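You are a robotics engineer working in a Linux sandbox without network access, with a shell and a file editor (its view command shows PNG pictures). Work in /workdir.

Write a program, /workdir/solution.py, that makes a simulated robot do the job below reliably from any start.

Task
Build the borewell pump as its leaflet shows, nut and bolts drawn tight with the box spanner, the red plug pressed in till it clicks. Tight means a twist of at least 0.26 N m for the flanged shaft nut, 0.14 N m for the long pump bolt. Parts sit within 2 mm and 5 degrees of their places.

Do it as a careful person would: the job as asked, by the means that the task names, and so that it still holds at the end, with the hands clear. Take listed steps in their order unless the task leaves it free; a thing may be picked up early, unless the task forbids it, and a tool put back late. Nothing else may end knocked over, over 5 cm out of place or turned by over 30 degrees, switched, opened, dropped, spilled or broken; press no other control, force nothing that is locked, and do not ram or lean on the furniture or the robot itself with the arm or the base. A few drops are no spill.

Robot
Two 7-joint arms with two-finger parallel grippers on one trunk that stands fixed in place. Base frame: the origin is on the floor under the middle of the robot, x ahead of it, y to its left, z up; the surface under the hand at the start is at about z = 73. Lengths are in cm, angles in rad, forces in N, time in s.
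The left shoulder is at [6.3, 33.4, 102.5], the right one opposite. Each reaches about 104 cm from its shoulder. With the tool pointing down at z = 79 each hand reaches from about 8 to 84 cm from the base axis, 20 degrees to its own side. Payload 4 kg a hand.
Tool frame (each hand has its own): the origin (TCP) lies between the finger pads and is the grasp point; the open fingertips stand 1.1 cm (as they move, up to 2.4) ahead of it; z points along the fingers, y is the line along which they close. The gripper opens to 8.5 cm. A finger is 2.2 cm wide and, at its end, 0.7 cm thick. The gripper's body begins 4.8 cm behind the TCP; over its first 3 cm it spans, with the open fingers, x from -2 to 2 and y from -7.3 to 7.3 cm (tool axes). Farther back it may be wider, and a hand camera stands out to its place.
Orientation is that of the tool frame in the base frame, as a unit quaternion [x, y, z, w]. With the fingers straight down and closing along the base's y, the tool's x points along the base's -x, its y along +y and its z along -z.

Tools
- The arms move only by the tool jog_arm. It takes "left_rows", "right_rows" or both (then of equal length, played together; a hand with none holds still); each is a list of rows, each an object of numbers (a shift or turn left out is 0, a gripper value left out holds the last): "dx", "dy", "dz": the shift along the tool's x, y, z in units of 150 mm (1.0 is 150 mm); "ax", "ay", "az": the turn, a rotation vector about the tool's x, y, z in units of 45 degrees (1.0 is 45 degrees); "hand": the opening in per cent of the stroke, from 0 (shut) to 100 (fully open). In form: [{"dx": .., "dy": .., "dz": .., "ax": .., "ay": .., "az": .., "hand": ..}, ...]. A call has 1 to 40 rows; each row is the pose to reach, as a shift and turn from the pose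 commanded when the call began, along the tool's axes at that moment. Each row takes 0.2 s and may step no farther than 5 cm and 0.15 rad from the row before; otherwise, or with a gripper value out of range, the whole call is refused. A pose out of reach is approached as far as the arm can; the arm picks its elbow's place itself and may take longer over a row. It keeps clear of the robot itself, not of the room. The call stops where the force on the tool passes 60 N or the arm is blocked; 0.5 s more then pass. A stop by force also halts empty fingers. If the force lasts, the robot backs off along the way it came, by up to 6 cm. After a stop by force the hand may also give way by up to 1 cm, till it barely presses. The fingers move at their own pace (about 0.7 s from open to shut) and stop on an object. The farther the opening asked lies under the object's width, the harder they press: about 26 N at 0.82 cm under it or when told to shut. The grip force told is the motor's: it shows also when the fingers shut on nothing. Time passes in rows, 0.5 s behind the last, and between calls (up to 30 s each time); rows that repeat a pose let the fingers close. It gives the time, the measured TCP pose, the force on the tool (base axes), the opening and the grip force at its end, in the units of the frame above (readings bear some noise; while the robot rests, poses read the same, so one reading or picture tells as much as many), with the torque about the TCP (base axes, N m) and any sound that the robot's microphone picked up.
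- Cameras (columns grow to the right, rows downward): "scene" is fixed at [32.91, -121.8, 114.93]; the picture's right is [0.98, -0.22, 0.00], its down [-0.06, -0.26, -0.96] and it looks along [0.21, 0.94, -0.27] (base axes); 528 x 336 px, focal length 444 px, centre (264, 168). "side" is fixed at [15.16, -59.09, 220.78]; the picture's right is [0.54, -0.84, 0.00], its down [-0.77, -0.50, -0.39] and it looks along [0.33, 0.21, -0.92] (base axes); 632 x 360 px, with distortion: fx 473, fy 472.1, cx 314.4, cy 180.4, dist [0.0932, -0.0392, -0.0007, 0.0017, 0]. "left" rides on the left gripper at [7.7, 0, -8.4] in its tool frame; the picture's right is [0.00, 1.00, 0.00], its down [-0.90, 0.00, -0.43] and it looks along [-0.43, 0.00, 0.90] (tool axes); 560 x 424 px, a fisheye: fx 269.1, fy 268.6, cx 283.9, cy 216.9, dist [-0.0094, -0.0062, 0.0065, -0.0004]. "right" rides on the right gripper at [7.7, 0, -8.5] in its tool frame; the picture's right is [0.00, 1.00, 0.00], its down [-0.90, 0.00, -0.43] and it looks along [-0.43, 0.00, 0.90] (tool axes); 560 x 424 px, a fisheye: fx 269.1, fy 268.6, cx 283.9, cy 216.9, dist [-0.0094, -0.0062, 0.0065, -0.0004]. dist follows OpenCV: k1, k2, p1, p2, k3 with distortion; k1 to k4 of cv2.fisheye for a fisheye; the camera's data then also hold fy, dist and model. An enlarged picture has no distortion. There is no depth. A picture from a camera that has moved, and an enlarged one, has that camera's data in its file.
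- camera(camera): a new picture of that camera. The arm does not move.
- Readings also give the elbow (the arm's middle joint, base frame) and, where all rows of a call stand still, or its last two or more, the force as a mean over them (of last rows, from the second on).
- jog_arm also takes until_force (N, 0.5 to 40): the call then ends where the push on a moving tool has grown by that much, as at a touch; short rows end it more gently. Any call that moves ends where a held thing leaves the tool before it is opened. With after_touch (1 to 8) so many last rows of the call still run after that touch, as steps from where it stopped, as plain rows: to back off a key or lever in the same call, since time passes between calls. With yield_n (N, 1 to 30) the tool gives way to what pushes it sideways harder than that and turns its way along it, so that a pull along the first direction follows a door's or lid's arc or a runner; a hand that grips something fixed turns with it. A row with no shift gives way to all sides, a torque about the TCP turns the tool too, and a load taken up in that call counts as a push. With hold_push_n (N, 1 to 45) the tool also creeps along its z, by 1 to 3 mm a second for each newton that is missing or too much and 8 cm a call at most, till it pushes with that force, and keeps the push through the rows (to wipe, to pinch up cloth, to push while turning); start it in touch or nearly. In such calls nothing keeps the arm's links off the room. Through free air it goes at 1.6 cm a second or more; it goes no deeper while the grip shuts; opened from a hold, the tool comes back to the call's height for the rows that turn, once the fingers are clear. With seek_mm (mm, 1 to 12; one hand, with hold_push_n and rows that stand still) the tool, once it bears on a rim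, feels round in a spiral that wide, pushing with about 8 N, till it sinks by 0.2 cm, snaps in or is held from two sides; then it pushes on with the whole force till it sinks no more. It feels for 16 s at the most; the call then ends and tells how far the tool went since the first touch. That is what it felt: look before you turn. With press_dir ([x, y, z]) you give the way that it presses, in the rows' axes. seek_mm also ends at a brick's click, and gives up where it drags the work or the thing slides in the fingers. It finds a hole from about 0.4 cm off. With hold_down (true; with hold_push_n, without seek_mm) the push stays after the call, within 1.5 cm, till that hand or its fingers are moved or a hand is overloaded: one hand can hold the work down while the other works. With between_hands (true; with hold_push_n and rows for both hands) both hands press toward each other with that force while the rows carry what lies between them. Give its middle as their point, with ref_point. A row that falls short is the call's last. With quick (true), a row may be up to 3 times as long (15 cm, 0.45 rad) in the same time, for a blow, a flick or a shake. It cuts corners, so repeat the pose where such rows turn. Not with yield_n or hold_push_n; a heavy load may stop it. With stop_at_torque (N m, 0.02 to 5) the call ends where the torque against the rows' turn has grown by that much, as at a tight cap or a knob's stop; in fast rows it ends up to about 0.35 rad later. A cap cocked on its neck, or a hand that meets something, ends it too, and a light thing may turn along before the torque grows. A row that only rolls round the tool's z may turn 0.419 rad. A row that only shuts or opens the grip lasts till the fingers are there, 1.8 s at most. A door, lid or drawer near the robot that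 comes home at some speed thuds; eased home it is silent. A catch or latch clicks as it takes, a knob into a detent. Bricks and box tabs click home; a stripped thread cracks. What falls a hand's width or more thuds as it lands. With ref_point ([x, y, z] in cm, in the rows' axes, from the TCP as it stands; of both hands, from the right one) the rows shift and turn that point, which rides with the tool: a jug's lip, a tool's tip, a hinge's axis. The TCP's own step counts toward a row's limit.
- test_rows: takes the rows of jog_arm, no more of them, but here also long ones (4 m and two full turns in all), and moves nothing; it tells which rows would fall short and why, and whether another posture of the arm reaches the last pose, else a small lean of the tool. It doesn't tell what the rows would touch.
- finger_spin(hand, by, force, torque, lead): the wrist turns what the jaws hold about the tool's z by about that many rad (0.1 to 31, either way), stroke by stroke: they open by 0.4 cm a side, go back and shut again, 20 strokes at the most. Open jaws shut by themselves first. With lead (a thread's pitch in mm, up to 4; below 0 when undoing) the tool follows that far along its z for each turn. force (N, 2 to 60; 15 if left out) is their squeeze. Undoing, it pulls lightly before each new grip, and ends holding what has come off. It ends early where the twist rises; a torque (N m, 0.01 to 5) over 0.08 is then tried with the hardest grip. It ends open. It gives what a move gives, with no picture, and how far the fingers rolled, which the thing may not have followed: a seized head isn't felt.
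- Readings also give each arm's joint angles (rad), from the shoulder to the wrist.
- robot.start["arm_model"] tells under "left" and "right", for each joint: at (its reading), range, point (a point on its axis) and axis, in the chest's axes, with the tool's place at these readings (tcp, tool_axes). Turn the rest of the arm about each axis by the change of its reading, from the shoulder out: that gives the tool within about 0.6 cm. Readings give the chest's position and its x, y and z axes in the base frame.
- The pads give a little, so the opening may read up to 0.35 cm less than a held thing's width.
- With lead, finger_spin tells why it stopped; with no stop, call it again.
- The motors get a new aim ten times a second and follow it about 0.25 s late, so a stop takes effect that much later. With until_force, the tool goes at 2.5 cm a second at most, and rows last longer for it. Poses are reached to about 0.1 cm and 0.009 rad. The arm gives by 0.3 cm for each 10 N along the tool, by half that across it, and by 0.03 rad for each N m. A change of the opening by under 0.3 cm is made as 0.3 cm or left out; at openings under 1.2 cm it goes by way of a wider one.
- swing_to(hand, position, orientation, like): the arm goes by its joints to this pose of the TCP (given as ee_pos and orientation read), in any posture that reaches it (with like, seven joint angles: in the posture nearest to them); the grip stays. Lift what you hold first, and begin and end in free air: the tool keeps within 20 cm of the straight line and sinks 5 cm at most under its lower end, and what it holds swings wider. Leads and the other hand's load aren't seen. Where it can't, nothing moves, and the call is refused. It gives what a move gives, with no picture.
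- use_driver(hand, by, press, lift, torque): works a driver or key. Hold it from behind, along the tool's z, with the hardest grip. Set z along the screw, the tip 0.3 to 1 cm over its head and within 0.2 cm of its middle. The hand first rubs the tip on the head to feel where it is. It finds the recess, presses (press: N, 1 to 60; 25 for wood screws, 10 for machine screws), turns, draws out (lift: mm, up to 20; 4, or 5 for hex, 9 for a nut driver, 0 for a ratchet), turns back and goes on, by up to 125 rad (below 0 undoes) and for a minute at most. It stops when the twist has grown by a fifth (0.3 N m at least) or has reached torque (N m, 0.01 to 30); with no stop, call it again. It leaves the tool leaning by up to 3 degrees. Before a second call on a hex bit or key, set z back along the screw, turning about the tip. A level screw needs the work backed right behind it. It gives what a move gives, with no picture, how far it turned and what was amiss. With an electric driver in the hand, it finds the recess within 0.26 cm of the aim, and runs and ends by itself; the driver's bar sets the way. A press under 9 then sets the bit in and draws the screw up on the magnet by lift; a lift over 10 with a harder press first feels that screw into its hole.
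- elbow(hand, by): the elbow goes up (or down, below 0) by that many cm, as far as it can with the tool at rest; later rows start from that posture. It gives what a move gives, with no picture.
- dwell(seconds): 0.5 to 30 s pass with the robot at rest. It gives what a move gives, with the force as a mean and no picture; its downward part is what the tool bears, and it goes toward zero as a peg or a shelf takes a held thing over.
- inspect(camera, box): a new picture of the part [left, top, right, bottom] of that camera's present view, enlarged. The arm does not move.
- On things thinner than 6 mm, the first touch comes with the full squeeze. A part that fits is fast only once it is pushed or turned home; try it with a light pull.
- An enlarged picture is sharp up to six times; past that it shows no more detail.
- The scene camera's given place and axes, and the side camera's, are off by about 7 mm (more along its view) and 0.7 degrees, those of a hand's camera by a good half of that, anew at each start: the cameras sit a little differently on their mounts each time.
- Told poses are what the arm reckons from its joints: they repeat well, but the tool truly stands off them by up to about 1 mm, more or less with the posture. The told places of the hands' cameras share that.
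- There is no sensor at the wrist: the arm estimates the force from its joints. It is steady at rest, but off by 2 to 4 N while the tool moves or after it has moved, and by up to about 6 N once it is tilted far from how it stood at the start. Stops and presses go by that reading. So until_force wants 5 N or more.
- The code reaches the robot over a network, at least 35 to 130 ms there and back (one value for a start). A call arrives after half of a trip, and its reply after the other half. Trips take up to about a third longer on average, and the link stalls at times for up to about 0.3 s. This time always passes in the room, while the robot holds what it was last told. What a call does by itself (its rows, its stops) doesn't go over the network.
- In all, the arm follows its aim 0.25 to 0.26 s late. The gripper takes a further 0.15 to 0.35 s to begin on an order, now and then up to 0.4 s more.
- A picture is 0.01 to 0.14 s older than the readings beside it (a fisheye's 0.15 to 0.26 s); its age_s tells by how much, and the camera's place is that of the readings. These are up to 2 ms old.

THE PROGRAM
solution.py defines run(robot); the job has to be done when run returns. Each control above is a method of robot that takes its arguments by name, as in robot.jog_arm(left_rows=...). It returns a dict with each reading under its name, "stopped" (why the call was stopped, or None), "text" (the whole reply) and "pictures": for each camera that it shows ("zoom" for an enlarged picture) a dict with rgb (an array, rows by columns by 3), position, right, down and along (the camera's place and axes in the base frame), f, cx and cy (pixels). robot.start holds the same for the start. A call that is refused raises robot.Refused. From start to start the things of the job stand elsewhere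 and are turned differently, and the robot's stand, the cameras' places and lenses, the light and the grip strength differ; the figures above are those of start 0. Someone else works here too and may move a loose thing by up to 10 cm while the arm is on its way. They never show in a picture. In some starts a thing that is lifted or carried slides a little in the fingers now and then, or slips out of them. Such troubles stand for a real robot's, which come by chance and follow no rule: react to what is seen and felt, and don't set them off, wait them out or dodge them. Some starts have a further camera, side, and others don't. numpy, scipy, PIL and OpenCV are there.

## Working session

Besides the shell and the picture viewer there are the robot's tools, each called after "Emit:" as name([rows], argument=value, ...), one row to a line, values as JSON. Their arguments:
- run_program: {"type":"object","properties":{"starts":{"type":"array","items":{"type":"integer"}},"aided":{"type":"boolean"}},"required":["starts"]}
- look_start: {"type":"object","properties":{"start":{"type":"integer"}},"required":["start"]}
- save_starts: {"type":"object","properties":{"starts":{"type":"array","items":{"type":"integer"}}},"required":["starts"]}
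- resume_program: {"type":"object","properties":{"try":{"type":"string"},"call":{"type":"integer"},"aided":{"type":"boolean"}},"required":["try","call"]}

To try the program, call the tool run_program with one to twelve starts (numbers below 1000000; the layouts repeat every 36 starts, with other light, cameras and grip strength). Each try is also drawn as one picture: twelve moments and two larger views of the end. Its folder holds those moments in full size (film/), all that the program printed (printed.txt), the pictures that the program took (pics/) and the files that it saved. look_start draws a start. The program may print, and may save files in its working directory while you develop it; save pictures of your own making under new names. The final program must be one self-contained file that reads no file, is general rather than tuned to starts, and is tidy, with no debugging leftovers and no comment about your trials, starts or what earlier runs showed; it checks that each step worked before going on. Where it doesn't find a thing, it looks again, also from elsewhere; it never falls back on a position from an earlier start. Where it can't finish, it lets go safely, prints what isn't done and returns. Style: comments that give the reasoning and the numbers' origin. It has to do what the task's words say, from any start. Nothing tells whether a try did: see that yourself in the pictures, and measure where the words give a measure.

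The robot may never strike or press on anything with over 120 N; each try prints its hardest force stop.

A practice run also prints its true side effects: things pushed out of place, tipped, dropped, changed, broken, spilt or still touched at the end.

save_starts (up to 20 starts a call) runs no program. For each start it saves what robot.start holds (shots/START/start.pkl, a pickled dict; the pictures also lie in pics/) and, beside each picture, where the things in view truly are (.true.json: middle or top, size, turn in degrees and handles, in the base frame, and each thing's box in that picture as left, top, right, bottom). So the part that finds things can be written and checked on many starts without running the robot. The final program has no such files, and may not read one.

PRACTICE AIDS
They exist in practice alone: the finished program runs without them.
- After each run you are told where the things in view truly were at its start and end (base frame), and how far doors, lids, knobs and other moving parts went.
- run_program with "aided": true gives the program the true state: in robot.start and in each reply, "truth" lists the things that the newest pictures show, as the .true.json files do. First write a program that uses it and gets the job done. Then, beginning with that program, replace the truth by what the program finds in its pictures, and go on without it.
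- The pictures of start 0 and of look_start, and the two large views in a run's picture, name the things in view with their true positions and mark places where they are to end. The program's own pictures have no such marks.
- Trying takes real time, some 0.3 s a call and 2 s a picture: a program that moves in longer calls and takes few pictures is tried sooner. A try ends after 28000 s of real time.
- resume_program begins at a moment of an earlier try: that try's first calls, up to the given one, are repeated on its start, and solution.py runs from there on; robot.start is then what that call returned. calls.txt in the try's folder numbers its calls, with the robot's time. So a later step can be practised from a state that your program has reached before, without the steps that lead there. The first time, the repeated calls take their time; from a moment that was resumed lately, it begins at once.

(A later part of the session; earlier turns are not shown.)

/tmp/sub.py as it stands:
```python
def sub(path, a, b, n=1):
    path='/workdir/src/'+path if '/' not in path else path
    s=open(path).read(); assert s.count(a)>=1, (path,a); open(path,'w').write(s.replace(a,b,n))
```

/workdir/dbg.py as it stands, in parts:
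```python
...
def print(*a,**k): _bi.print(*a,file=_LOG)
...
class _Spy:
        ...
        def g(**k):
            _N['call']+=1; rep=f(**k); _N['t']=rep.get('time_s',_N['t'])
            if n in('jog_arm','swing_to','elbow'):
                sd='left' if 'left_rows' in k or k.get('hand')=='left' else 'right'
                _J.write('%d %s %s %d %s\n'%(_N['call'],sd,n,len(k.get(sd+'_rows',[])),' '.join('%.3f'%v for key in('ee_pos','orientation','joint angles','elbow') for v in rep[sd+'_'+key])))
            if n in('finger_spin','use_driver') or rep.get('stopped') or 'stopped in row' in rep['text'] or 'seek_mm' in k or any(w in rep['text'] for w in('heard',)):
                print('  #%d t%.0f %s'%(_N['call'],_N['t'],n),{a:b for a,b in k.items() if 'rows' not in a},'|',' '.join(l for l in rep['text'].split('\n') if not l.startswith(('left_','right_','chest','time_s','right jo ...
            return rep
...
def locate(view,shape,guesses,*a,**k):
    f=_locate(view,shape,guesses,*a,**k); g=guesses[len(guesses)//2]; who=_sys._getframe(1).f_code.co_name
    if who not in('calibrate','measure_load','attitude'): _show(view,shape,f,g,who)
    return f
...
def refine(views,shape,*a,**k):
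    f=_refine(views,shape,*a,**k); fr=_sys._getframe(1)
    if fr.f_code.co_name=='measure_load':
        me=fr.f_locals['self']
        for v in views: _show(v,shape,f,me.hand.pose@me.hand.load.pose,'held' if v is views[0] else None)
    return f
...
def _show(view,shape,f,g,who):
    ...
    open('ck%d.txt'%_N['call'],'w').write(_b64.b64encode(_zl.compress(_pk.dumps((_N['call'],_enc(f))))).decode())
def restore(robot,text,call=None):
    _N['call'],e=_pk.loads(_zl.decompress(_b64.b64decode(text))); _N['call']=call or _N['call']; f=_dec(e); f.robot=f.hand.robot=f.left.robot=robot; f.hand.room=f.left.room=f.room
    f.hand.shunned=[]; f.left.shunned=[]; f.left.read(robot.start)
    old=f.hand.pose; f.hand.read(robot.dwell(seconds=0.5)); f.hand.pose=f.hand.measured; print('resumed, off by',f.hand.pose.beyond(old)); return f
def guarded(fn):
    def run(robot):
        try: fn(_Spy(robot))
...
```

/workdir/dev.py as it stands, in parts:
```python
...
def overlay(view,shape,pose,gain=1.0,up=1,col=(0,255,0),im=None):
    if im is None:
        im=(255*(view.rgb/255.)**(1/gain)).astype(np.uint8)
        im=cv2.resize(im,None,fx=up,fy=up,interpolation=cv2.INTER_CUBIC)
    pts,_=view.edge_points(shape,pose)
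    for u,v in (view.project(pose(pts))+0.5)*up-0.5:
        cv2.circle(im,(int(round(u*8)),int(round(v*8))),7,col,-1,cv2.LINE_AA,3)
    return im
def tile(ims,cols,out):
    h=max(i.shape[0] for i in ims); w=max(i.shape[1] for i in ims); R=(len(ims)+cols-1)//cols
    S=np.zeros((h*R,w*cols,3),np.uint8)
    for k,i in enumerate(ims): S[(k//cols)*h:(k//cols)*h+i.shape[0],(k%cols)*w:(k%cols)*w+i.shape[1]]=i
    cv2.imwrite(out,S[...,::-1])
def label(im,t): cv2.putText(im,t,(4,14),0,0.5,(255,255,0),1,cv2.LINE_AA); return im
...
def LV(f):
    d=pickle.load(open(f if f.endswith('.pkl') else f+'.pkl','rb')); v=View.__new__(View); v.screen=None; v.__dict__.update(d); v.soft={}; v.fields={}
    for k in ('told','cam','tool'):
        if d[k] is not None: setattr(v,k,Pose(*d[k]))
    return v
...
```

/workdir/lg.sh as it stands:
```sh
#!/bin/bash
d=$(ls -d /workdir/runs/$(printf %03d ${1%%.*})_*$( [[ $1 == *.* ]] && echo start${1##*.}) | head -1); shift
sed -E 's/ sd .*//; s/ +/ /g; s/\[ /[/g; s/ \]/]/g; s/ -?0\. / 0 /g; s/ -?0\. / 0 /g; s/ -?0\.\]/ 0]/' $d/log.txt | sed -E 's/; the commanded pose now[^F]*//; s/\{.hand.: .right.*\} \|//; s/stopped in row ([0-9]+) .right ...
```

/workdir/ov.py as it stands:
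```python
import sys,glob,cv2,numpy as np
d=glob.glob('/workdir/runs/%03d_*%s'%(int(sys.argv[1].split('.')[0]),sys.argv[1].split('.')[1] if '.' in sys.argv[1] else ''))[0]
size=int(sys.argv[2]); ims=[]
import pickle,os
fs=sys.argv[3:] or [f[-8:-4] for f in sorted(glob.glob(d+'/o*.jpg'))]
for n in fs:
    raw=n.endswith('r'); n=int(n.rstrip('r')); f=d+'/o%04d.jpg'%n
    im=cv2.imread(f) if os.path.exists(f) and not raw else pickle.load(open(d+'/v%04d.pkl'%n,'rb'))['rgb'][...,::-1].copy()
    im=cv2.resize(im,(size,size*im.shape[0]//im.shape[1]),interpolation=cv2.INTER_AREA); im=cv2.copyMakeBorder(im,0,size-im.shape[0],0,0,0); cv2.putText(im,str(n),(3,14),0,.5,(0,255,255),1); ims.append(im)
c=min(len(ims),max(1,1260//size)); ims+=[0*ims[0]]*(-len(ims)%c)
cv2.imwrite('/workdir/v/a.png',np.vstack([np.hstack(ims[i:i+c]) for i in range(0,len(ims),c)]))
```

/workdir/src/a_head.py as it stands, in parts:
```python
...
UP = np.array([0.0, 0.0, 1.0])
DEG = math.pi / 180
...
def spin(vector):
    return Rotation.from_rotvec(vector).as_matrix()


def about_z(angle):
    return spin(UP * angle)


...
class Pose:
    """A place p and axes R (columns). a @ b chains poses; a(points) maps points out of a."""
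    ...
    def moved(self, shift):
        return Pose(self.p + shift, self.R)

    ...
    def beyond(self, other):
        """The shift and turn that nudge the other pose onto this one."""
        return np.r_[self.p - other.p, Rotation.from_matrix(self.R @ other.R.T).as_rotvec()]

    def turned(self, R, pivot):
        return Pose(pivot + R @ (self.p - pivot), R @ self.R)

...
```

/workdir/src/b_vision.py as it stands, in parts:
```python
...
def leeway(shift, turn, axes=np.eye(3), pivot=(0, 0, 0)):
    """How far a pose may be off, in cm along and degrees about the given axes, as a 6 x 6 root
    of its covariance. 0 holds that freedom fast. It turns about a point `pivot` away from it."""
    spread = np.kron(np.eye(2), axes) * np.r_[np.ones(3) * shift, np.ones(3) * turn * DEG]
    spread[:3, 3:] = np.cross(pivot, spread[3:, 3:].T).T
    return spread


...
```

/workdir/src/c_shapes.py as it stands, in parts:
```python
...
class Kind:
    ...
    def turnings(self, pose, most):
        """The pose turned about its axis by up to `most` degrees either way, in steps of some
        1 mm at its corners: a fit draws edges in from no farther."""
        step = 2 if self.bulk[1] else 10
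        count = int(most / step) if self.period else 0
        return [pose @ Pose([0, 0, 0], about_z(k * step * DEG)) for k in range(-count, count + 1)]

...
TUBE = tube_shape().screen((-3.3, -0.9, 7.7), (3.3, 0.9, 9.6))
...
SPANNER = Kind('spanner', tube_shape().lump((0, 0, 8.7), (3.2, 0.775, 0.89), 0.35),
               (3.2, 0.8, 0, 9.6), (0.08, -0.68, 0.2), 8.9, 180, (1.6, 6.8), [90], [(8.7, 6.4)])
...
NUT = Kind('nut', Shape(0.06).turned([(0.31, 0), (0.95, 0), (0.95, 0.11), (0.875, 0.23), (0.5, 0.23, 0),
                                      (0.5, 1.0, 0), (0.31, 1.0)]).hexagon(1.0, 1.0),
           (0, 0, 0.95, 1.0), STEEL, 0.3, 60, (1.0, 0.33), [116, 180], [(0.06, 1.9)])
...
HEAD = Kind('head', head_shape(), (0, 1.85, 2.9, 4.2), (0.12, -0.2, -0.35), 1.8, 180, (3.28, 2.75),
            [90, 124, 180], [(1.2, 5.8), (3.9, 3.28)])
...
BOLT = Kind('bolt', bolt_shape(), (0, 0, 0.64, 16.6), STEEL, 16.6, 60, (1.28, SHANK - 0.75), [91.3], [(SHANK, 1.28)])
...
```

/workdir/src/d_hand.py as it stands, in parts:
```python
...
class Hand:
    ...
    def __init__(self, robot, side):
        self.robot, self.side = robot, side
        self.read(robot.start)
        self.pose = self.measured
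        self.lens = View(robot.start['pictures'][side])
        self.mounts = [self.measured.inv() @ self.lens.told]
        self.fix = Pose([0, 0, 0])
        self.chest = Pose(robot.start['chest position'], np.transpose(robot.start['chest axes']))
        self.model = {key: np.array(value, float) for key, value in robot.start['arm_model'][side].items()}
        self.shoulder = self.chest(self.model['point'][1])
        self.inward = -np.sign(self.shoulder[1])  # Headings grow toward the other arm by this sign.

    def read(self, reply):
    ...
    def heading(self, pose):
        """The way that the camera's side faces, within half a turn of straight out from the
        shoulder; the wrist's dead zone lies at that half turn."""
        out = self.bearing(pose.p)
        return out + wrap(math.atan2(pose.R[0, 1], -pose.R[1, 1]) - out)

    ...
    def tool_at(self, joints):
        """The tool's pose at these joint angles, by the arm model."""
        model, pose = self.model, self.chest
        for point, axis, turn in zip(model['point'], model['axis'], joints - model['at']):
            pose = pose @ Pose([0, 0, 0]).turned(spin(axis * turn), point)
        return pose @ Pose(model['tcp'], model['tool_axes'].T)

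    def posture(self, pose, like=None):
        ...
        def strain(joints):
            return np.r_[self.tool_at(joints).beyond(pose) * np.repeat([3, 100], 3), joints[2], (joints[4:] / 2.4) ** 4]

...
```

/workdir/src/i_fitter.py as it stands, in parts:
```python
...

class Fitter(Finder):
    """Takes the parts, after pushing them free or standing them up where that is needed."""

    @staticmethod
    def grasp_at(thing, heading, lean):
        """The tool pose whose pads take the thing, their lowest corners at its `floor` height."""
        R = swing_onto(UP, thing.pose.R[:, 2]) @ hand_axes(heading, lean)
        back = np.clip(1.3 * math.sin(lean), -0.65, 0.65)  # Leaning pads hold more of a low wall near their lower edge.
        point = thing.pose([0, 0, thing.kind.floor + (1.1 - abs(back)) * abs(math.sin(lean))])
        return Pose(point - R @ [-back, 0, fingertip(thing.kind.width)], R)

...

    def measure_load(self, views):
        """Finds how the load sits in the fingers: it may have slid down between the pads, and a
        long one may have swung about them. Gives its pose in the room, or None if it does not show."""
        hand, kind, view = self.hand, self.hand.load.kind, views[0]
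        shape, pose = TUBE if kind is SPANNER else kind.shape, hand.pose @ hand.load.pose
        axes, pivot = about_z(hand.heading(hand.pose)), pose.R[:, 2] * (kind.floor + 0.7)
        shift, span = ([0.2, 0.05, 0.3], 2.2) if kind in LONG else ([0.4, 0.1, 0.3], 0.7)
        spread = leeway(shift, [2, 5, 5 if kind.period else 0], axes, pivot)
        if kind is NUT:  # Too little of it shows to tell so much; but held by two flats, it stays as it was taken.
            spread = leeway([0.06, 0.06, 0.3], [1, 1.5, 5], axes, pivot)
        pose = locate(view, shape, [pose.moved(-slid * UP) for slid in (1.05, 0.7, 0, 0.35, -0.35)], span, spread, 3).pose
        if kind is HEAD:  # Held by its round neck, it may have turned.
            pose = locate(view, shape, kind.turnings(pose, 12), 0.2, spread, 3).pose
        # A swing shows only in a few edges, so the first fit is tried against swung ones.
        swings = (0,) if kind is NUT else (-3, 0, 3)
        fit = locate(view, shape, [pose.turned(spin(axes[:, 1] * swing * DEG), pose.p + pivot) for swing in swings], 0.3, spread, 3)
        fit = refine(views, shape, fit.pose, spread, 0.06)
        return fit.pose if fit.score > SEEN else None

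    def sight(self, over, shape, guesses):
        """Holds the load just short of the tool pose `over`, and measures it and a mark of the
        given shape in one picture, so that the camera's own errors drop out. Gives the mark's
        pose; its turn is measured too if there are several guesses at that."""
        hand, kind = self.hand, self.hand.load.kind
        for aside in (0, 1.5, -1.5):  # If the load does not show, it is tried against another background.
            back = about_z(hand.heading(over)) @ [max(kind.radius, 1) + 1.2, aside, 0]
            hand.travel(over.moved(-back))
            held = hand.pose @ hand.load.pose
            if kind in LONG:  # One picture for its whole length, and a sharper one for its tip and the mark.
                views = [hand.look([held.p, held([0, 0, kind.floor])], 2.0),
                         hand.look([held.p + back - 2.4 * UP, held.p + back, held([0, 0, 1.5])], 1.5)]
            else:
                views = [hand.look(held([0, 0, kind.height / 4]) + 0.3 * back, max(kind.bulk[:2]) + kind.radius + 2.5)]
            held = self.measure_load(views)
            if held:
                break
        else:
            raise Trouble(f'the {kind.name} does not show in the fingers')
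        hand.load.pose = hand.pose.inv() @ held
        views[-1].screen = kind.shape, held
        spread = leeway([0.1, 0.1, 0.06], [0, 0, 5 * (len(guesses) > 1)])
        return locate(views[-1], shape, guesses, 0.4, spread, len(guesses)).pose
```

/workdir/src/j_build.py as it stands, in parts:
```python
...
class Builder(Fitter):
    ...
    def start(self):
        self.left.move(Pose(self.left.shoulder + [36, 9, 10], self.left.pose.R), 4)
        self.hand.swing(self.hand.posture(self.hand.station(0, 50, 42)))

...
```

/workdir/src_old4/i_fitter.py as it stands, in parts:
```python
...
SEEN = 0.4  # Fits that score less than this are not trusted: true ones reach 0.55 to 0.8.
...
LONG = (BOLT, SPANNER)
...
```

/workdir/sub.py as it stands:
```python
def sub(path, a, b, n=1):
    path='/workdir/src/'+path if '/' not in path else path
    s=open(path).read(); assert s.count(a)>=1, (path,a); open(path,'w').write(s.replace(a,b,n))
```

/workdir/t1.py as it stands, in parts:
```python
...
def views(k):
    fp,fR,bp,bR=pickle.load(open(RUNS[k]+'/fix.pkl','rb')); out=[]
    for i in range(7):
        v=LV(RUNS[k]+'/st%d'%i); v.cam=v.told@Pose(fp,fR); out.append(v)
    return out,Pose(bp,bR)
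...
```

```bash
cd /workdir && python3 - <<'E'
from sub import sub
sub('d_hand.py','''            return np.r_[self.tool_at(joints).beyond(pose) * np.repeat([3, 100], 3), joints[2], (joints[4:] / 2.4) ** 4]''',
'''            miss = self.tool_at(joints).beyond(pose) * np.repeat([3, 100], 3)
            return np.r_[miss, joints[2], 0.5 * joints[4], (joints[4:] / 2.4) ** 4]''')
sub('/workdir/dbg.py', "f.left.read(robot.start)\n", """f.left.read(robot.start)
    for h in (f.hand,f.left):
        if not hasattr(h,'model'): h.chest=Pose(_S0['chest position'],np.transpose(_S0['chest axes'])); h.model={k:np.array(v,float) for k,v in _S0['arm_model'][h.side].items()}
""")
import pickle
s=pickle.load(open('shots/0/start.pkl','rb'))
sub('/workdir/dbg.py', "def restore(", "_S0="+repr({k:s[k] for k in('chest position','chest axes','arm_model')})+"\ndef restore(")
E
W=210 ./lg.sh 53.10 . 2000 | awk '/== poppet/{p=1} p' | grep -v 'elbow\|TEST\|unwound' | head -48; W=210 ./lg.sh 53.10 'check (pump|BOWL|VALVE)|sight pump' | tail -22
```

```text
== poppet at call 477 t 1059
 plan head cost 0.4 lean 30 turn 81
 #481 examine HEAD 0.71 d [0.01 -0.2 -0.06 0 0 7.46]
 plan head cost 0.5 lean 30 turn 91
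 #489 held HEAD 0.72 d [-0.02 -0.03 -0.01 0 0.07 -0.01]
 #489 sight pump 0.55 d [0.08 -0.03 -0.01 0 0 0]
 short -0.04 [-0.6 0.4 -3.2]
 #496 check pump 0.54 d [0.03 -0.05 0.1 0 0 0]
 #496 check HEAD 0.67 d [0.04 0.05 -0.1 -0.12 0.07 -0.35]
== discharge head at call 496 t 1099
 plan bolt cost 2.5 lean -25 turn 150
 #500 examine BOLT 0.62 d [-0.09 -0.01 -0.03 -1.26 1.51 0.27]
 plan bolt cost 4.5 lean -24 turn 150
 #510 held BOLT 0.70 d [0.13 -0.09 -0.04 -0.08 -0.22 -0.13]
 #512 sight EYE 0.69 d [0.12 0.06 0.01 0 0 0]
 short 0.05 [-1.6 -0.4 -0.4]
 #520 examine BOLT 0.58 d [-0.05 0.08 0.05 0.49 -0.06 -5.29]
 #523 examine BOLT 0.56 d [0.01 0.03 0.05 -0.11 0 0.61]
 #525 t1217 finger_spin  fingers rolled: 13.963 strokes: 5 F [-2.0, 0.6, -0.5] T [0.14, -0.3, 0.11] w 1.6
 z [57.59 -21.03 94.58]
 #526 t1288 finger_spin  fingers rolled: 15.708 strokes: 6 F [-0.6, -0.7, -1.9] T [0.26, -0.01, 0.17] w 1.6
 z [57.51 -21.01 94.32]
 #527 t1343 finger_spin  fingers rolled: 9.093 strokes: 5 stopped: the twist at the wrist rose to the torque asked for F [-0.3, -0.4, 0.3] T [0.19, 0.05, 0.16] w 1.6
 z [57.54 -21.03 94.25]
== first bolt at call 527 t 1343
 plan bolt cost 1.1 lean -25 turn 160
 #532 examine BOLT 0.65 d [-0.07 -0.02 -0.07 1.25 -1.04 0.02]
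 plan bolt cost 0.9 lean -26 turn 150
 #541 held BOLT 0.60 d [0.67 -0.91 -0.22 -2.03 -1.44 -1.63]
 #543 sight EYE 0.59 d [0.19 0 0.06 0 0 0]
 #545 t1376 jog_arm {'until_force': 8} | STOP r10 force F [-1.0, 1.0, 1.9] T [0.08, -0.04, 0.13] w 1.28
 short 14.78 [-1. 1. 1.9]
 pull True [0.8 1.2 -1.2] 0.37999999999999545
 #551 held BOLT 0.60 d [-0.02 -0.06 -0.03 -0.07 0.19 -0.02]
 #553 sight EYE 0.57 d [0.2 0.02 0.05 0 0 0]
 short 0.05 [-2. 1.8 0.2]
 #561 examine BOLT 0.29 d [0.06 0.02 0 -2.99 -1.73 6.85]
 #564 examine BOLT 0.29 d [0.02 -0.04 0 -3.15 -1.66 4.37]
 #566 t1413 finger_spin  fingers rolled: 0.0 strokes: 0 stopped: the jaws are shut, and hold nothing F [-1.2, 0.3, 1.2] T [0.11, -0.21, 0.15] w 0.0
 z [57.42 -28.9 95.31]
Stopped: the thread does not take. Not done: second bolt, tighten the first bolt, tighten the second bolt, spanner back after the bolts, plug, press the plug.
 #246 sight pump 0.48 d [0.03 -0.02 0.02 0 0 0]
 #253 check pump 0.47 d [0.03 0 0 0 0 0]
 #253 check BOWL 0.47 d [0.04 0 0.03 -0.09 0.03 0]
 #265 sight pump 0.47 d [0.06 0 -0.01 0 0 0]
 #273 check pump 0.44 d [0.06 -0.01 0.08 0 0 0]
 #285 sight pump 0.47 d [0.03 -0.02 0.01 0 0 0]
 #292 check pump 0.46 d [0.04 -0.03 0.03 0 0 0]
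 #292 check BOWL 0.47 d [-0.02 0.03 0 0.11 -0.04 0]
 #304 sight pump 0.58 d [0.02 0 0.02 0 0 0]
 #312 check pump 0.41 d [0.02 -0.02 0.05 0 0 0]
 #324 sight pump 0.46 d [0.04 -0.01 -0.01 0 0 0]
 #331 check pump 0.50 d [0.03 -0.05 0.05 0 0 0]
 #331 check BOWL 0.47 d [0. 0 -0.02 0.09 -0.14 0]
 #343 sight pump 0.55 d [0.01 -0.06 0.01 0 0 0]
 #350 check pump 0.49 d [0.02 -0.05 0.05 0 0 0]
 #450 sight pump 0.57 d [0.03 -0.03 0 0 0 0]
 #457 check pump 0.50 d [0.05 -0.04 0.07 0 0 0]
 #457 check VALVE 0.57 d [0.04 0.02 -0.06 -0.03 0.1 0]
 #470 sight pump 0.45 d [0.08 -0.05 -0.03 0 0 0]
 #477 check pump 0.50 d [0.07 -0.03 0.01 0 0 0]
 #489 sight pump 0.55 d [0.08 -0.03 -0.01 0 0 0]
 #496 check pump 0.54 d [0.03 -0.05 0.1 0 0 0]
```

```bash
cd /workdir && python3 ov.py 53.10 420 532 541 543 553 561 520; awk '$1>=532 && $1<=566 && $2=="right"{printf "%s p %.2f %.2f %.2f  q %.2f %.2f %.2f %.2f %.2f %.2f %.2f\n",$1,$5,$6,$7,$12,$13,$14,$15,$16,$17,$18}' runs/053_start10/joints.txt
```

```text
534 p 71.06 4.31 97.12  q 0.89 0.93 0.77 0.88 2.68 -1.07 -0.37
535 p 71.06 4.32 91.09  q 0.90 0.98 0.74 0.99 2.67 -0.93 -0.36
536 p 71.06 4.33 91.10  q 0.90 0.98 0.74 0.99 2.67 -0.93 -0.36
537 p 71.08 4.30 91.10  q 0.81 0.93 0.47 0.98 2.95 -0.89 -0.50
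539 p 58.56 -30.25 111.51  q 1.02 0.64 1.44 1.32 2.75 -1.34 -0.60
544 p 57.20 -28.34 111.60  q 1.06 0.62 1.45 1.32 2.74 -1.38 -0.62
545 p 57.29 -28.42 109.47  q 1.07 0.64 1.44 1.38 2.73 -1.32 -0.62
546 p 57.21 -28.31 109.85  q 1.07 0.63 1.44 1.37 2.73 -1.33 -0.62
547 p 57.16 -28.38 109.85  q 0.95 0.46 1.05 1.37 3.04 -1.26 -0.86
549 p 58.22 -29.95 111.87  q 0.96 0.54 1.25 1.30 2.87 -1.33 -0.68
554 p 57.11 -28.36 111.79  q 1.04 0.55 1.33 1.32 2.84 -1.34 -0.67
555 p 57.04 -28.27 99.98  q 1.07 0.68 1.33 1.61 2.68 -1.05 -0.59
556 p 56.97 -28.21 94.76  q 1.05 0.74 1.27 1.71 2.61 -0.92 -0.56
557 p 57.05 -28.32 94.65  q 1.04 0.74 1.26 1.71 2.61 -0.92 -0.56
558 p 57.06 -28.39 97.76  q 1.06 0.71 1.31 1.66 2.65 -0.99 -0.57
559 p 57.70 -29.00 96.85  q 0.71 0.84 1.32 1.38 2.33 -1.52 -1.37
562 p 57.69 -28.96 96.84  q 0.72 0.85 1.33 1.38 2.33 -1.52 -1.37
565 p 57.68 -29.06 94.99  q 0.72 0.86 1.32 1.42 2.31 -1.47 -1.36
```

View /workdir/v/a.png

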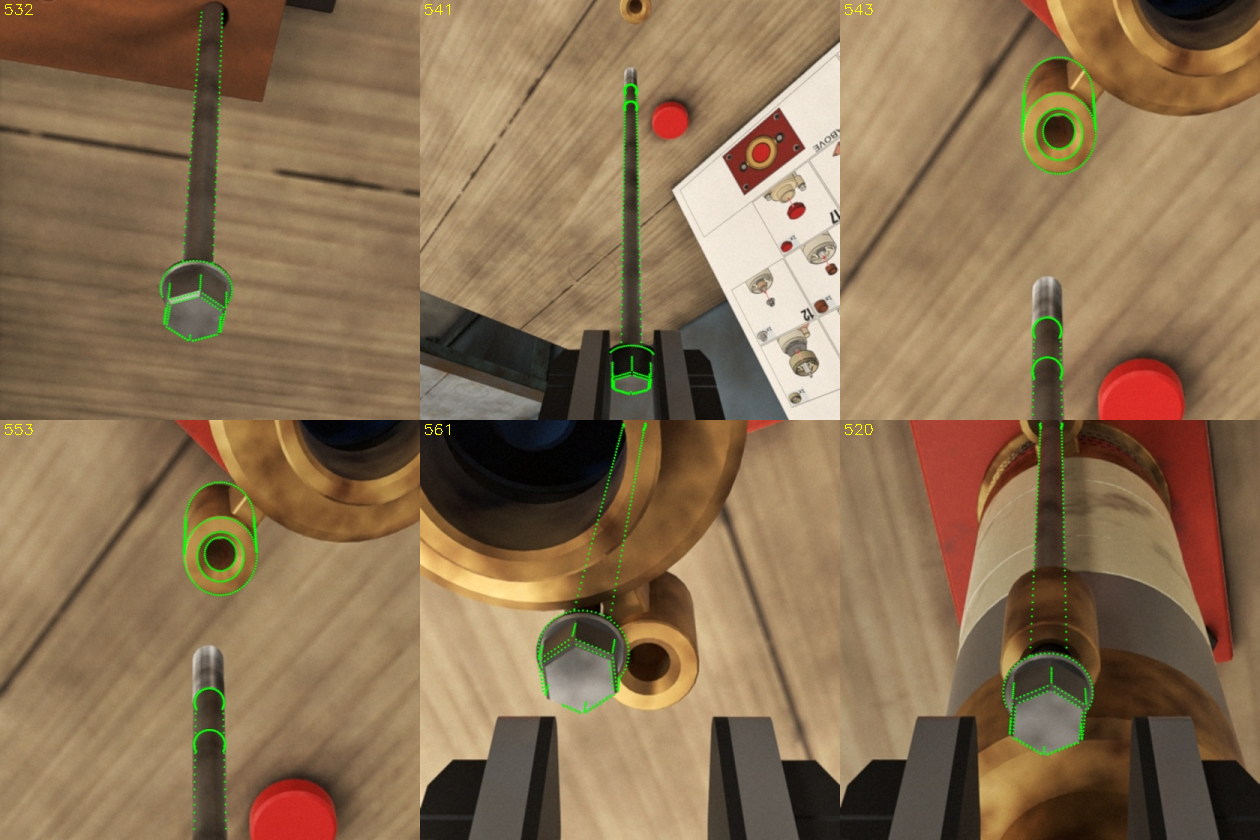

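```bash
cd /workdir && python3 - <<'E'
from sub import sub
s=open('src/i_fitter.py').read()
a=s.index('    def measure_load(self'); b=s.index('    def sight(self')
s=s[:a]+s[b:]
s=s.replace('held = self.measure_load(views)','held = measure_load(views, kind, held, hand.heading(hand.pose))')
s=s.replace('''

class Fitter(Finder):''','''

def measure_load(views, kind, pose, heading):
    """Finds how a load sits in the fingers: it may have slid down between the pads, or swung
    about them. Gives its pose in the room, or None if it does not show."""
    shape, axes, pivot = TUBE if kind is SPANNER else kind.shape, about_z(heading), pose.R[:, 2] * (kind.floor + 0.7)
    shift, span = ([0.2, 0.05, 0.3], 2.2) if kind in LONG else ([0.4, 0.1, 0.3], 0.7)
    spread, swings = leeway(shift, [2, 5, 5 if kind.period else 0], axes, pivot), (-3, 0, 3)
    if kind is NUT:  # Too little of it shows to tell so much; but held by two flats, it stays as it was taken.
        spread, swings = leeway([0.06, 0.06, 0.3], [1, 1.5, 5], axes, pivot), (0,)
    pose = locate(views[0], shape, [pose.moved(-slid * UP) for slid in (1.05, 0.7, 0, 0.35, -0.35)], span, spread, 3).pose
    if kind is HEAD:  # Held by its round neck, it may have turned.
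        pose = locate(views[0], shape, kind.turnings(pose, 12), 0.2, spread, 3).pose
    # A swing shows only in a few edges, so the first fit is tried against swung ones.
    swung = [pose.turned(spin(axes[:, 1] * swing * DEG), pose.p + pivot) for swing in (range(-7, 8) if kind is BOLT else swings)]
    if kind is BOLT:  # The sharper picture tells the tip from the other end of the thread.
        tip = leeway(0.01, [2, 5, 0], axes, pivot)
        swung = [locate(views[-1], shape, swung, 0.2, tip, 6).pose]
    fit = refine(views, shape, locate(views[0], shape, swung, 0.3 * (kind is not BOLT), spread, 3).pose, spread, 0.06)
    return fit.pose if fit.score > SEEN else None


class Fitter(Finder):''')
open('src/i_fitter.py','w').write(s)
sub('/workdir/dbg.py', """        me=fr.f_locals['self']
        for v in views: _show(v,shape,f,me.hand.pose@me.hand.load.pose,'held' if v is views[0] else None)""", """        me=fr.f_back.f_locals['self']
        for v in views: _show(v,shape,f,me.hand.pose@me.hand.load.pose,'held' if v is views[0] else None)""")
E
cat > t9.py <<'E'
from dev import *
import re
ims=[]
for f in sorted(glob.glob('runs/0[45]*/log.txt')):
    d=os.path.dirname(f)
    for n in re.findall(r'#(\d+) held BOLT',open(f).read()):
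        n=int(n)
        if not os.path.exists(d+'/v%04d.pkl'%(n+2)): continue
        vs=[LV(d+'/v%04d'%k) for k in(n,n+2)]; _,p,R,gp,gR=pickle.load(open(d+'/f%04d_BOLT.pkl'%n,'rb')); old,g=Pose(p,R),Pose(gp,gR)
        T=vs[0].tool.R; hd=math.atan2(T[0,1],-T[1,1]); t=time.time()
        out=[]
        for sw in (0,4,-4):
            g2=g.turned(spin(about_z(hd)[:,1]*sw*DEG),g([0,0,15.8])); new=measure_load(vs,BOLT,g2,hd); out.append(np.nan if new is None else np.linalg.norm((new.p-old.p)[:2]))
            if sw==0: ims.append(label(cv2.resize(overlay(vs[1],BOLT.shape,new),(200,200),interpolation=cv2.INTER_AREA),d[5:]+':%d'%n))
        print(d[5:],n,np.round(out,2),'%.1fs'%((time.time()-t)/3))
tile(ims,7,'v/a.png')
E
python3 t9.py
```

```text
044_start7 286 [0.06 0.08 0.08] 0.5s
045_start7 295 [0.   0.01 0.17] 0.4s
045_start7 326 [0.   0.02 0.  ] 0.4s
051_start4 392 [0. 0. 0.] 0.4s
051_start4 421 [0.53 0.51 0.86] 0.4s
051_start4 429 [0.   0.02 0.  ] 0.4s
051_start5 373 [0.   0.01 0.  ] 0.4s
051_start5 382 [0. 0. 0.] 0.4s
051_start5 391 [0.   0.   0.02] 0.4s
051_start5 400 [0. 0. 0.] 0.4s
051_start6 363 [0.   0.07 0.11] 0.4s
051_start6 391 [0.   0.07 0.07] 0.4s
051_start7 330 [0.   0.   0.06] 0.4s
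051_start7 359 [0.   0.07 0.01] 0.4s
053_start0 564 [0.   0.01 0.16] 0.4s
053_start10 510 [0.   0.   0.14] 0.4s
053_start10 541 [0.92 0.95 0.91] 0.4s
053_start10 551 [0.93 0.66 0.93] 0.4s
```

```bash
cd /workdir && wc -l src/* && cat mk.sh && cat ex4.py && cat dbg.py && cat lg.sh
```

```text
   107 src/a_head.py
   320 src/b_vision.py
   181 src/c_shapes.py
   165 src/d_hand.py
    34 src/e_calib.py
   115 src/f_survey.py
    82 src/g_room.py
   189 src/h_arm.py
   149 src/i_finder.py
   284 src/i_fitter.py
   283 src/j_build.py
    12 src/k_run.py
  1921 total
#!/bin/bash
cd /workdir; cat src/*.py "$@" > solution.py; python3 -c "import ast;ast.parse(open('solution.py').read())" && wc -l solution.py

_run=run
@guarded
def run(robot):
    _run(robot); say(open('log.txt').read().strip().split('\n')[-1][:150])


# ======================= development only
import pickle as _pk, time as _time, io as _io, base64 as _b64, zlib as _zl, sys as _sys, traceback as _tb
np.set_printoptions(precision=3, suppress=True, linewidth=200, legacy='1.25')
import builtins as _bi
_LOG=open('log.txt','w',buffering=1)
_J=open('joints.txt','w',buffering=1)
say=_bi.print
def print(*a,**k): _bi.print(*a,file=_LOG)
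_N={'call':0,'pic':0,'t':0}
def dump(view,name):
    d={k:v for k,v in view.__dict__.items() if k not in('soft','fields','screen')}
    for k in ('told','cam','tool'): d[k]=None if d[k] is None else (d[k].p,d[k].R)
    _pk.dump(d,open(name+'.pkl','wb'))
class _Spy:
    def __init__(s,r): s._r=r; s.start=r.start; s.Refused=r.Refused
    def __getattr__(s,n):
        f=getattr(s._r,n)
        def g(**k):
            _N['call']+=1; rep=f(**k); _N['t']=rep.get('time_s',_N['t'])
            if n in('jog_arm','swing_to','elbow'):
                sd='left' if 'left_rows' in k or k.get('hand')=='left' else 'right'
                _J.write('%d %s %s %d %s\n'%(_N['call'],sd,n,len(k.get(sd+'_rows',[])),' '.join('%.3f'%v for key in('ee_pos','orientation','joint angles','elbow') for v in rep[sd+'_'+key])))
            if n in('finger_spin','use_driver') or rep.get('stopped') or 'stopped in row' in rep['text'] or 'seek_mm' in k or any(w in rep['text'] for w in('heard',)):
                print('  #%d t%.0f %s'%(_N['call'],_N['t'],n),{a:b for a,b in k.items() if 'rows' not in a},'|',' '.join(l for l in rep['text'].split('\n') if not l.startswith(('left_','right_','chest','time_s','right joints','left joints'))),'F',rep.get('right_force'),'T',rep.get('right_wrist_torque'),'w',rep.get('right_gripper_width'))
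            return rep
        return g
_KINDS={k:v for k,v in list(globals().items()) if isinstance(v,Kind)}
def _name(shape): return next((k for k,v in _KINDS.items() if v.shape is shape),'SPANNER' if shape is TUBE else 'HOLE' if shape is HOLSTER else 'EYE' if shape is EYE else 'pump')
_look=Hand.look
def _look2(s,*a,**k):
    v=_look(s,*a,**k); v.n=_N['call']; dump(v,'v%04d'%v.n); return v
Hand.look=_look2
_locate=locate
def locate(view,shape,guesses,*a,**k):
    f=_locate(view,shape,guesses,*a,**k); g=guesses[len(guesses)//2]; who=_sys._getframe(1).f_code.co_name
    if who not in('calibrate','measure_load','attitude'): _show(view,shape,f,g,who)
    return f
_refine=refine
def refine(views,shape,*a,**k):
    f=_refine(views,shape,*a,**k); fr=_sys._getframe(1)
    if fr.f_code.co_name=='measure_load':
        me=fr.f_back.f_locals['self']
        for v in views: _show(v,shape,f,me.hand.pose@me.hand.load.pose,'held' if v is views[0] else None)
    return f
_attitude=attitude
def attitude(views,thing,table):
    f=_attitude(views,thing,table); _pk.dump((thing.kind.name,thing.pose.p,thing.pose.R,thing.perched,table,[v.n for v in views]),open('s%04d.pkl'%views[0].n,'wb'))
    for v in views: _show(v,thing.kind.shape,f,thing.pose,None)
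    print('  #%d,%d study %s %.2f tilt %.0f'%(views[0].n,views[1].n,thing.kind.name,f.score,f.pose.tilt/DEG),'mid',f.pose([0,0,thing.kind.height/2]).round(2),'low %.2f'%(f.pose(thing.kind.points)[:,2].min()-table))
    return f
def _show(view,shape,f,g,who):
    if 1:
        d=f.pose.beyond(g)/np.repeat([1,DEG],3)
        if who: print('  #%d %s %s %.2f'%(view.n,who,_name(shape),f.score),'d',d.round(2),'sd',None if f.cov is None else (np.sqrt(np.diag(f.cov))/np.repeat([1,DEG],3)).round(2))
        _pk.dump((_name(shape),f.pose.p,f.pose.R,g.p,g.R),open('f%04d_%s.pkl'%(view.n,_name(shape)),'wb'))
        if not hasattr(view,'im'): view.im=view.rgb.copy()
        for u,v in view.project(f.pose(view.edge_points(shape,f.pose)[0])):
            cv2.circle(view.im,(int(u*8),int(v*8)),6,(0,255,0) if _name(shape)!='pump' else (0,255,255),-1,cv2.LINE_AA,3)
        cv2.imwrite('o%04d.jpg'%view.n,view.im[...,::-1])
_CL={k:v for k,v in list(globals().items()) if isinstance(v,type) and k in('Pose','Thing','Shape','Room','Hand','Arm','View','Fitter','Builder')}
def _enc(x):
    if isinstance(x,Kind): return ('K',next(k for k,v in _KINDS.items() if v is x))
    if type(x).__name__ in _CL: return ('O',type(x).__name__,{k:_enc(v) for k,v in x.__dict__.items() if k not in('robot','reply','rgb','soft','fields') and not(k=='room' and isinstance(x,Hand))})
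    if isinstance(x,list): return [_enc(v) for v in x]
    if isinstance(x,set): return ('S',[_enc(v) for v in x])
    if isinstance(x,dict): return ('D',[(_enc(k),_enc(v)) for k,v in x.items()])
    return ('V',x)
def _dec(x):
    if isinstance(x,list): return [_dec(v) for v in x]
    if x[0]=='K': return _KINDS[x[1]]
    if x[0]=='V': return x[1]
    if x[0]=='S': return {_dec(v) for v in x[1]}
    if x[0]=='D': return {_dec(k):_dec(v) for k,v in x[1]}
    c=_CL.get('Builder' if x[1]=='Fitter' and 'Builder' in _CL else x[1]); o=c.__new__(c); o.__dict__.update({k:_dec(v) for k,v in x[2].items()}); return o
def mark(f,name):
    print('== %s at call %d t %.0f'%(name,_N['call'],_N['t']))
    open('ck%d.txt'%_N['call'],'w').write(_b64.b64encode(_zl.compress(_pk.dumps((_N['call'],_enc(f))))).decode())
_S0={'chest position': [0.0, 0.01, 102.47], 'chest axes': [[1.0, 0.0004, 0.0], [-0.0004, 1.0, 0.0], [0.0, 0.0, 1.0]], 'arm_model': {'left': {'at': [0.625, 0.45501, 0.00559, 0.87685, -0.00244, 1.80973, 2.5206], 'range': [[-3.05433, 3.05433], [-2.19911, 2.19911], [-3.05433, 3.05433], [0.03491, 2.53073], [-3.05433, 3.05433], [-2.04204, 2.04204], [-3.05433, 3.05433]], 'point': [[6.0, 33.0, -12.84], [6.31, 33.44, 0.0], [14.19, 28.54, 18.9], [21.32, 22.61, 37.79], [37.42, 10.32, 42.72], [45.78, 4.32, 45.23], [45.77, 4.31, 28.48]], 'axis': [[0.0, 0.0, -1.0], [0.5851, 0.811, 0.0], [0.3565, -0.2572, 0.8982], [0.581, 0.8139, 0.0024], [0.7905, -0.565, 0.2365], [0.5815, 0.8136, 0.0001], [-0.0001, 0.0002, -1.0]], 'slides': [False, False, False, False, False, False, False], 'tcp': [45.77, 4.31, 14.28], 'tool_axes': [[-1.0, -0.0004, 0.0001], [-0.0004, 1.0, 0.0002], [-0.0001, 0.0002, -1.0]]}, 'right': {'at': [-0.98786, 0.67282, -1.74254, 1.56992, 0.66654, 1.67761, 2.42182], 'range': [[-3.05433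, 3.05433], [-2.19911, 2.19911], [-3.05433, 3.05433], [0.03491, 2.53073], [-3.05433, 3.05433], [-2.04204, 2.04204], [-3.05433, 3.05433]], 'point': [[6.0, -33.0, -12.84], [5.55, -33.3, 0.0], [12.24, -44.59, 16.45], [19.09, -55.19, 33.3], [34.35, -41.21, 35.92], [42.27, -34.28, 37.06], [42.28, -34.27, 20.31]], 'axis': [[0.0, 0.0, 1.0], [0.8348, 0.5505, 0.0], [-0.3431, 0.5202, -0.7821], [-0.5669, 0.5493, 0.614], [-0.7493, -0.6535, -0.1072], [-0.6573, 0.7537, -0.0009], [-0.001, 0.0004, 1.0]], 'slides': [False, False, False, False, False, False, False], 'tcp': [42.29, -34.28, 6.11], 'tool_axes': [[-1.0, 0.0026, -0.001], [0.0026, 1.0, -0.0004], [0.001, -0.0004, -1.0]]}}}
def restore(robot,text,call=None):
    _N['call'],e=_pk.loads(_zl.decompress(_b64.b64decode(text))); _N['call']=call or _N['call']; f=_dec(e); f.robot=f.hand.robot=f.left.robot=robot; f.hand.room=f.left.room=f.room
    f.hand.shunned=[]; f.left.shunned=[]; f.left.read(robot.start)
    for h in (f.hand,f.left):
        if not hasattr(h,'model'): h.chest=Pose(_S0['chest position'],np.transpose(_S0['chest axes'])); h.model={k:np.array(v,float) for k,v in _S0['arm_model'][h.side].items()}
    old=f.hand.pose; f.hand.read(robot.dwell(seconds=0.5)); f.hand.pose=f.hand.measured; print('resumed, off by',f.hand.pose.beyond(old)); return f
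def guarded(fn):
    def run(robot):
        try: fn(_Spy(robot))
        except Exception as e:
            print(_tb.format_exc()); say('EXC',repr(e)[:200])
    return run
#!/bin/bash
d=$(ls -d /workdir/runs/$(printf %03d ${1%%.*})_*$( [[ $1 == *.* ]] && echo start${1##*.}) | head -1); shift
sed -E 's/ sd .*//; s/ +/ /g; s/\[ /[/g; s/ \]/]/g; s/ -?0\. / 0 /g; s/ -?0\. / 0 /g; s/ -?0\.\]/ 0]/' $d/log.txt | sed -E 's/; the commanded pose now[^F]*//; s/\{.hand.: .right.*\} \|//; s/stopped in row ([0-9]+) .right hand.:/STOP r\1/; s/the force on the tool changed by as much as was asked/force /; s/, .press_dir.[^}]*//' | cut -c1-${W:-330} | grep -E "${1:-.}" | tail -${2:-60}
```

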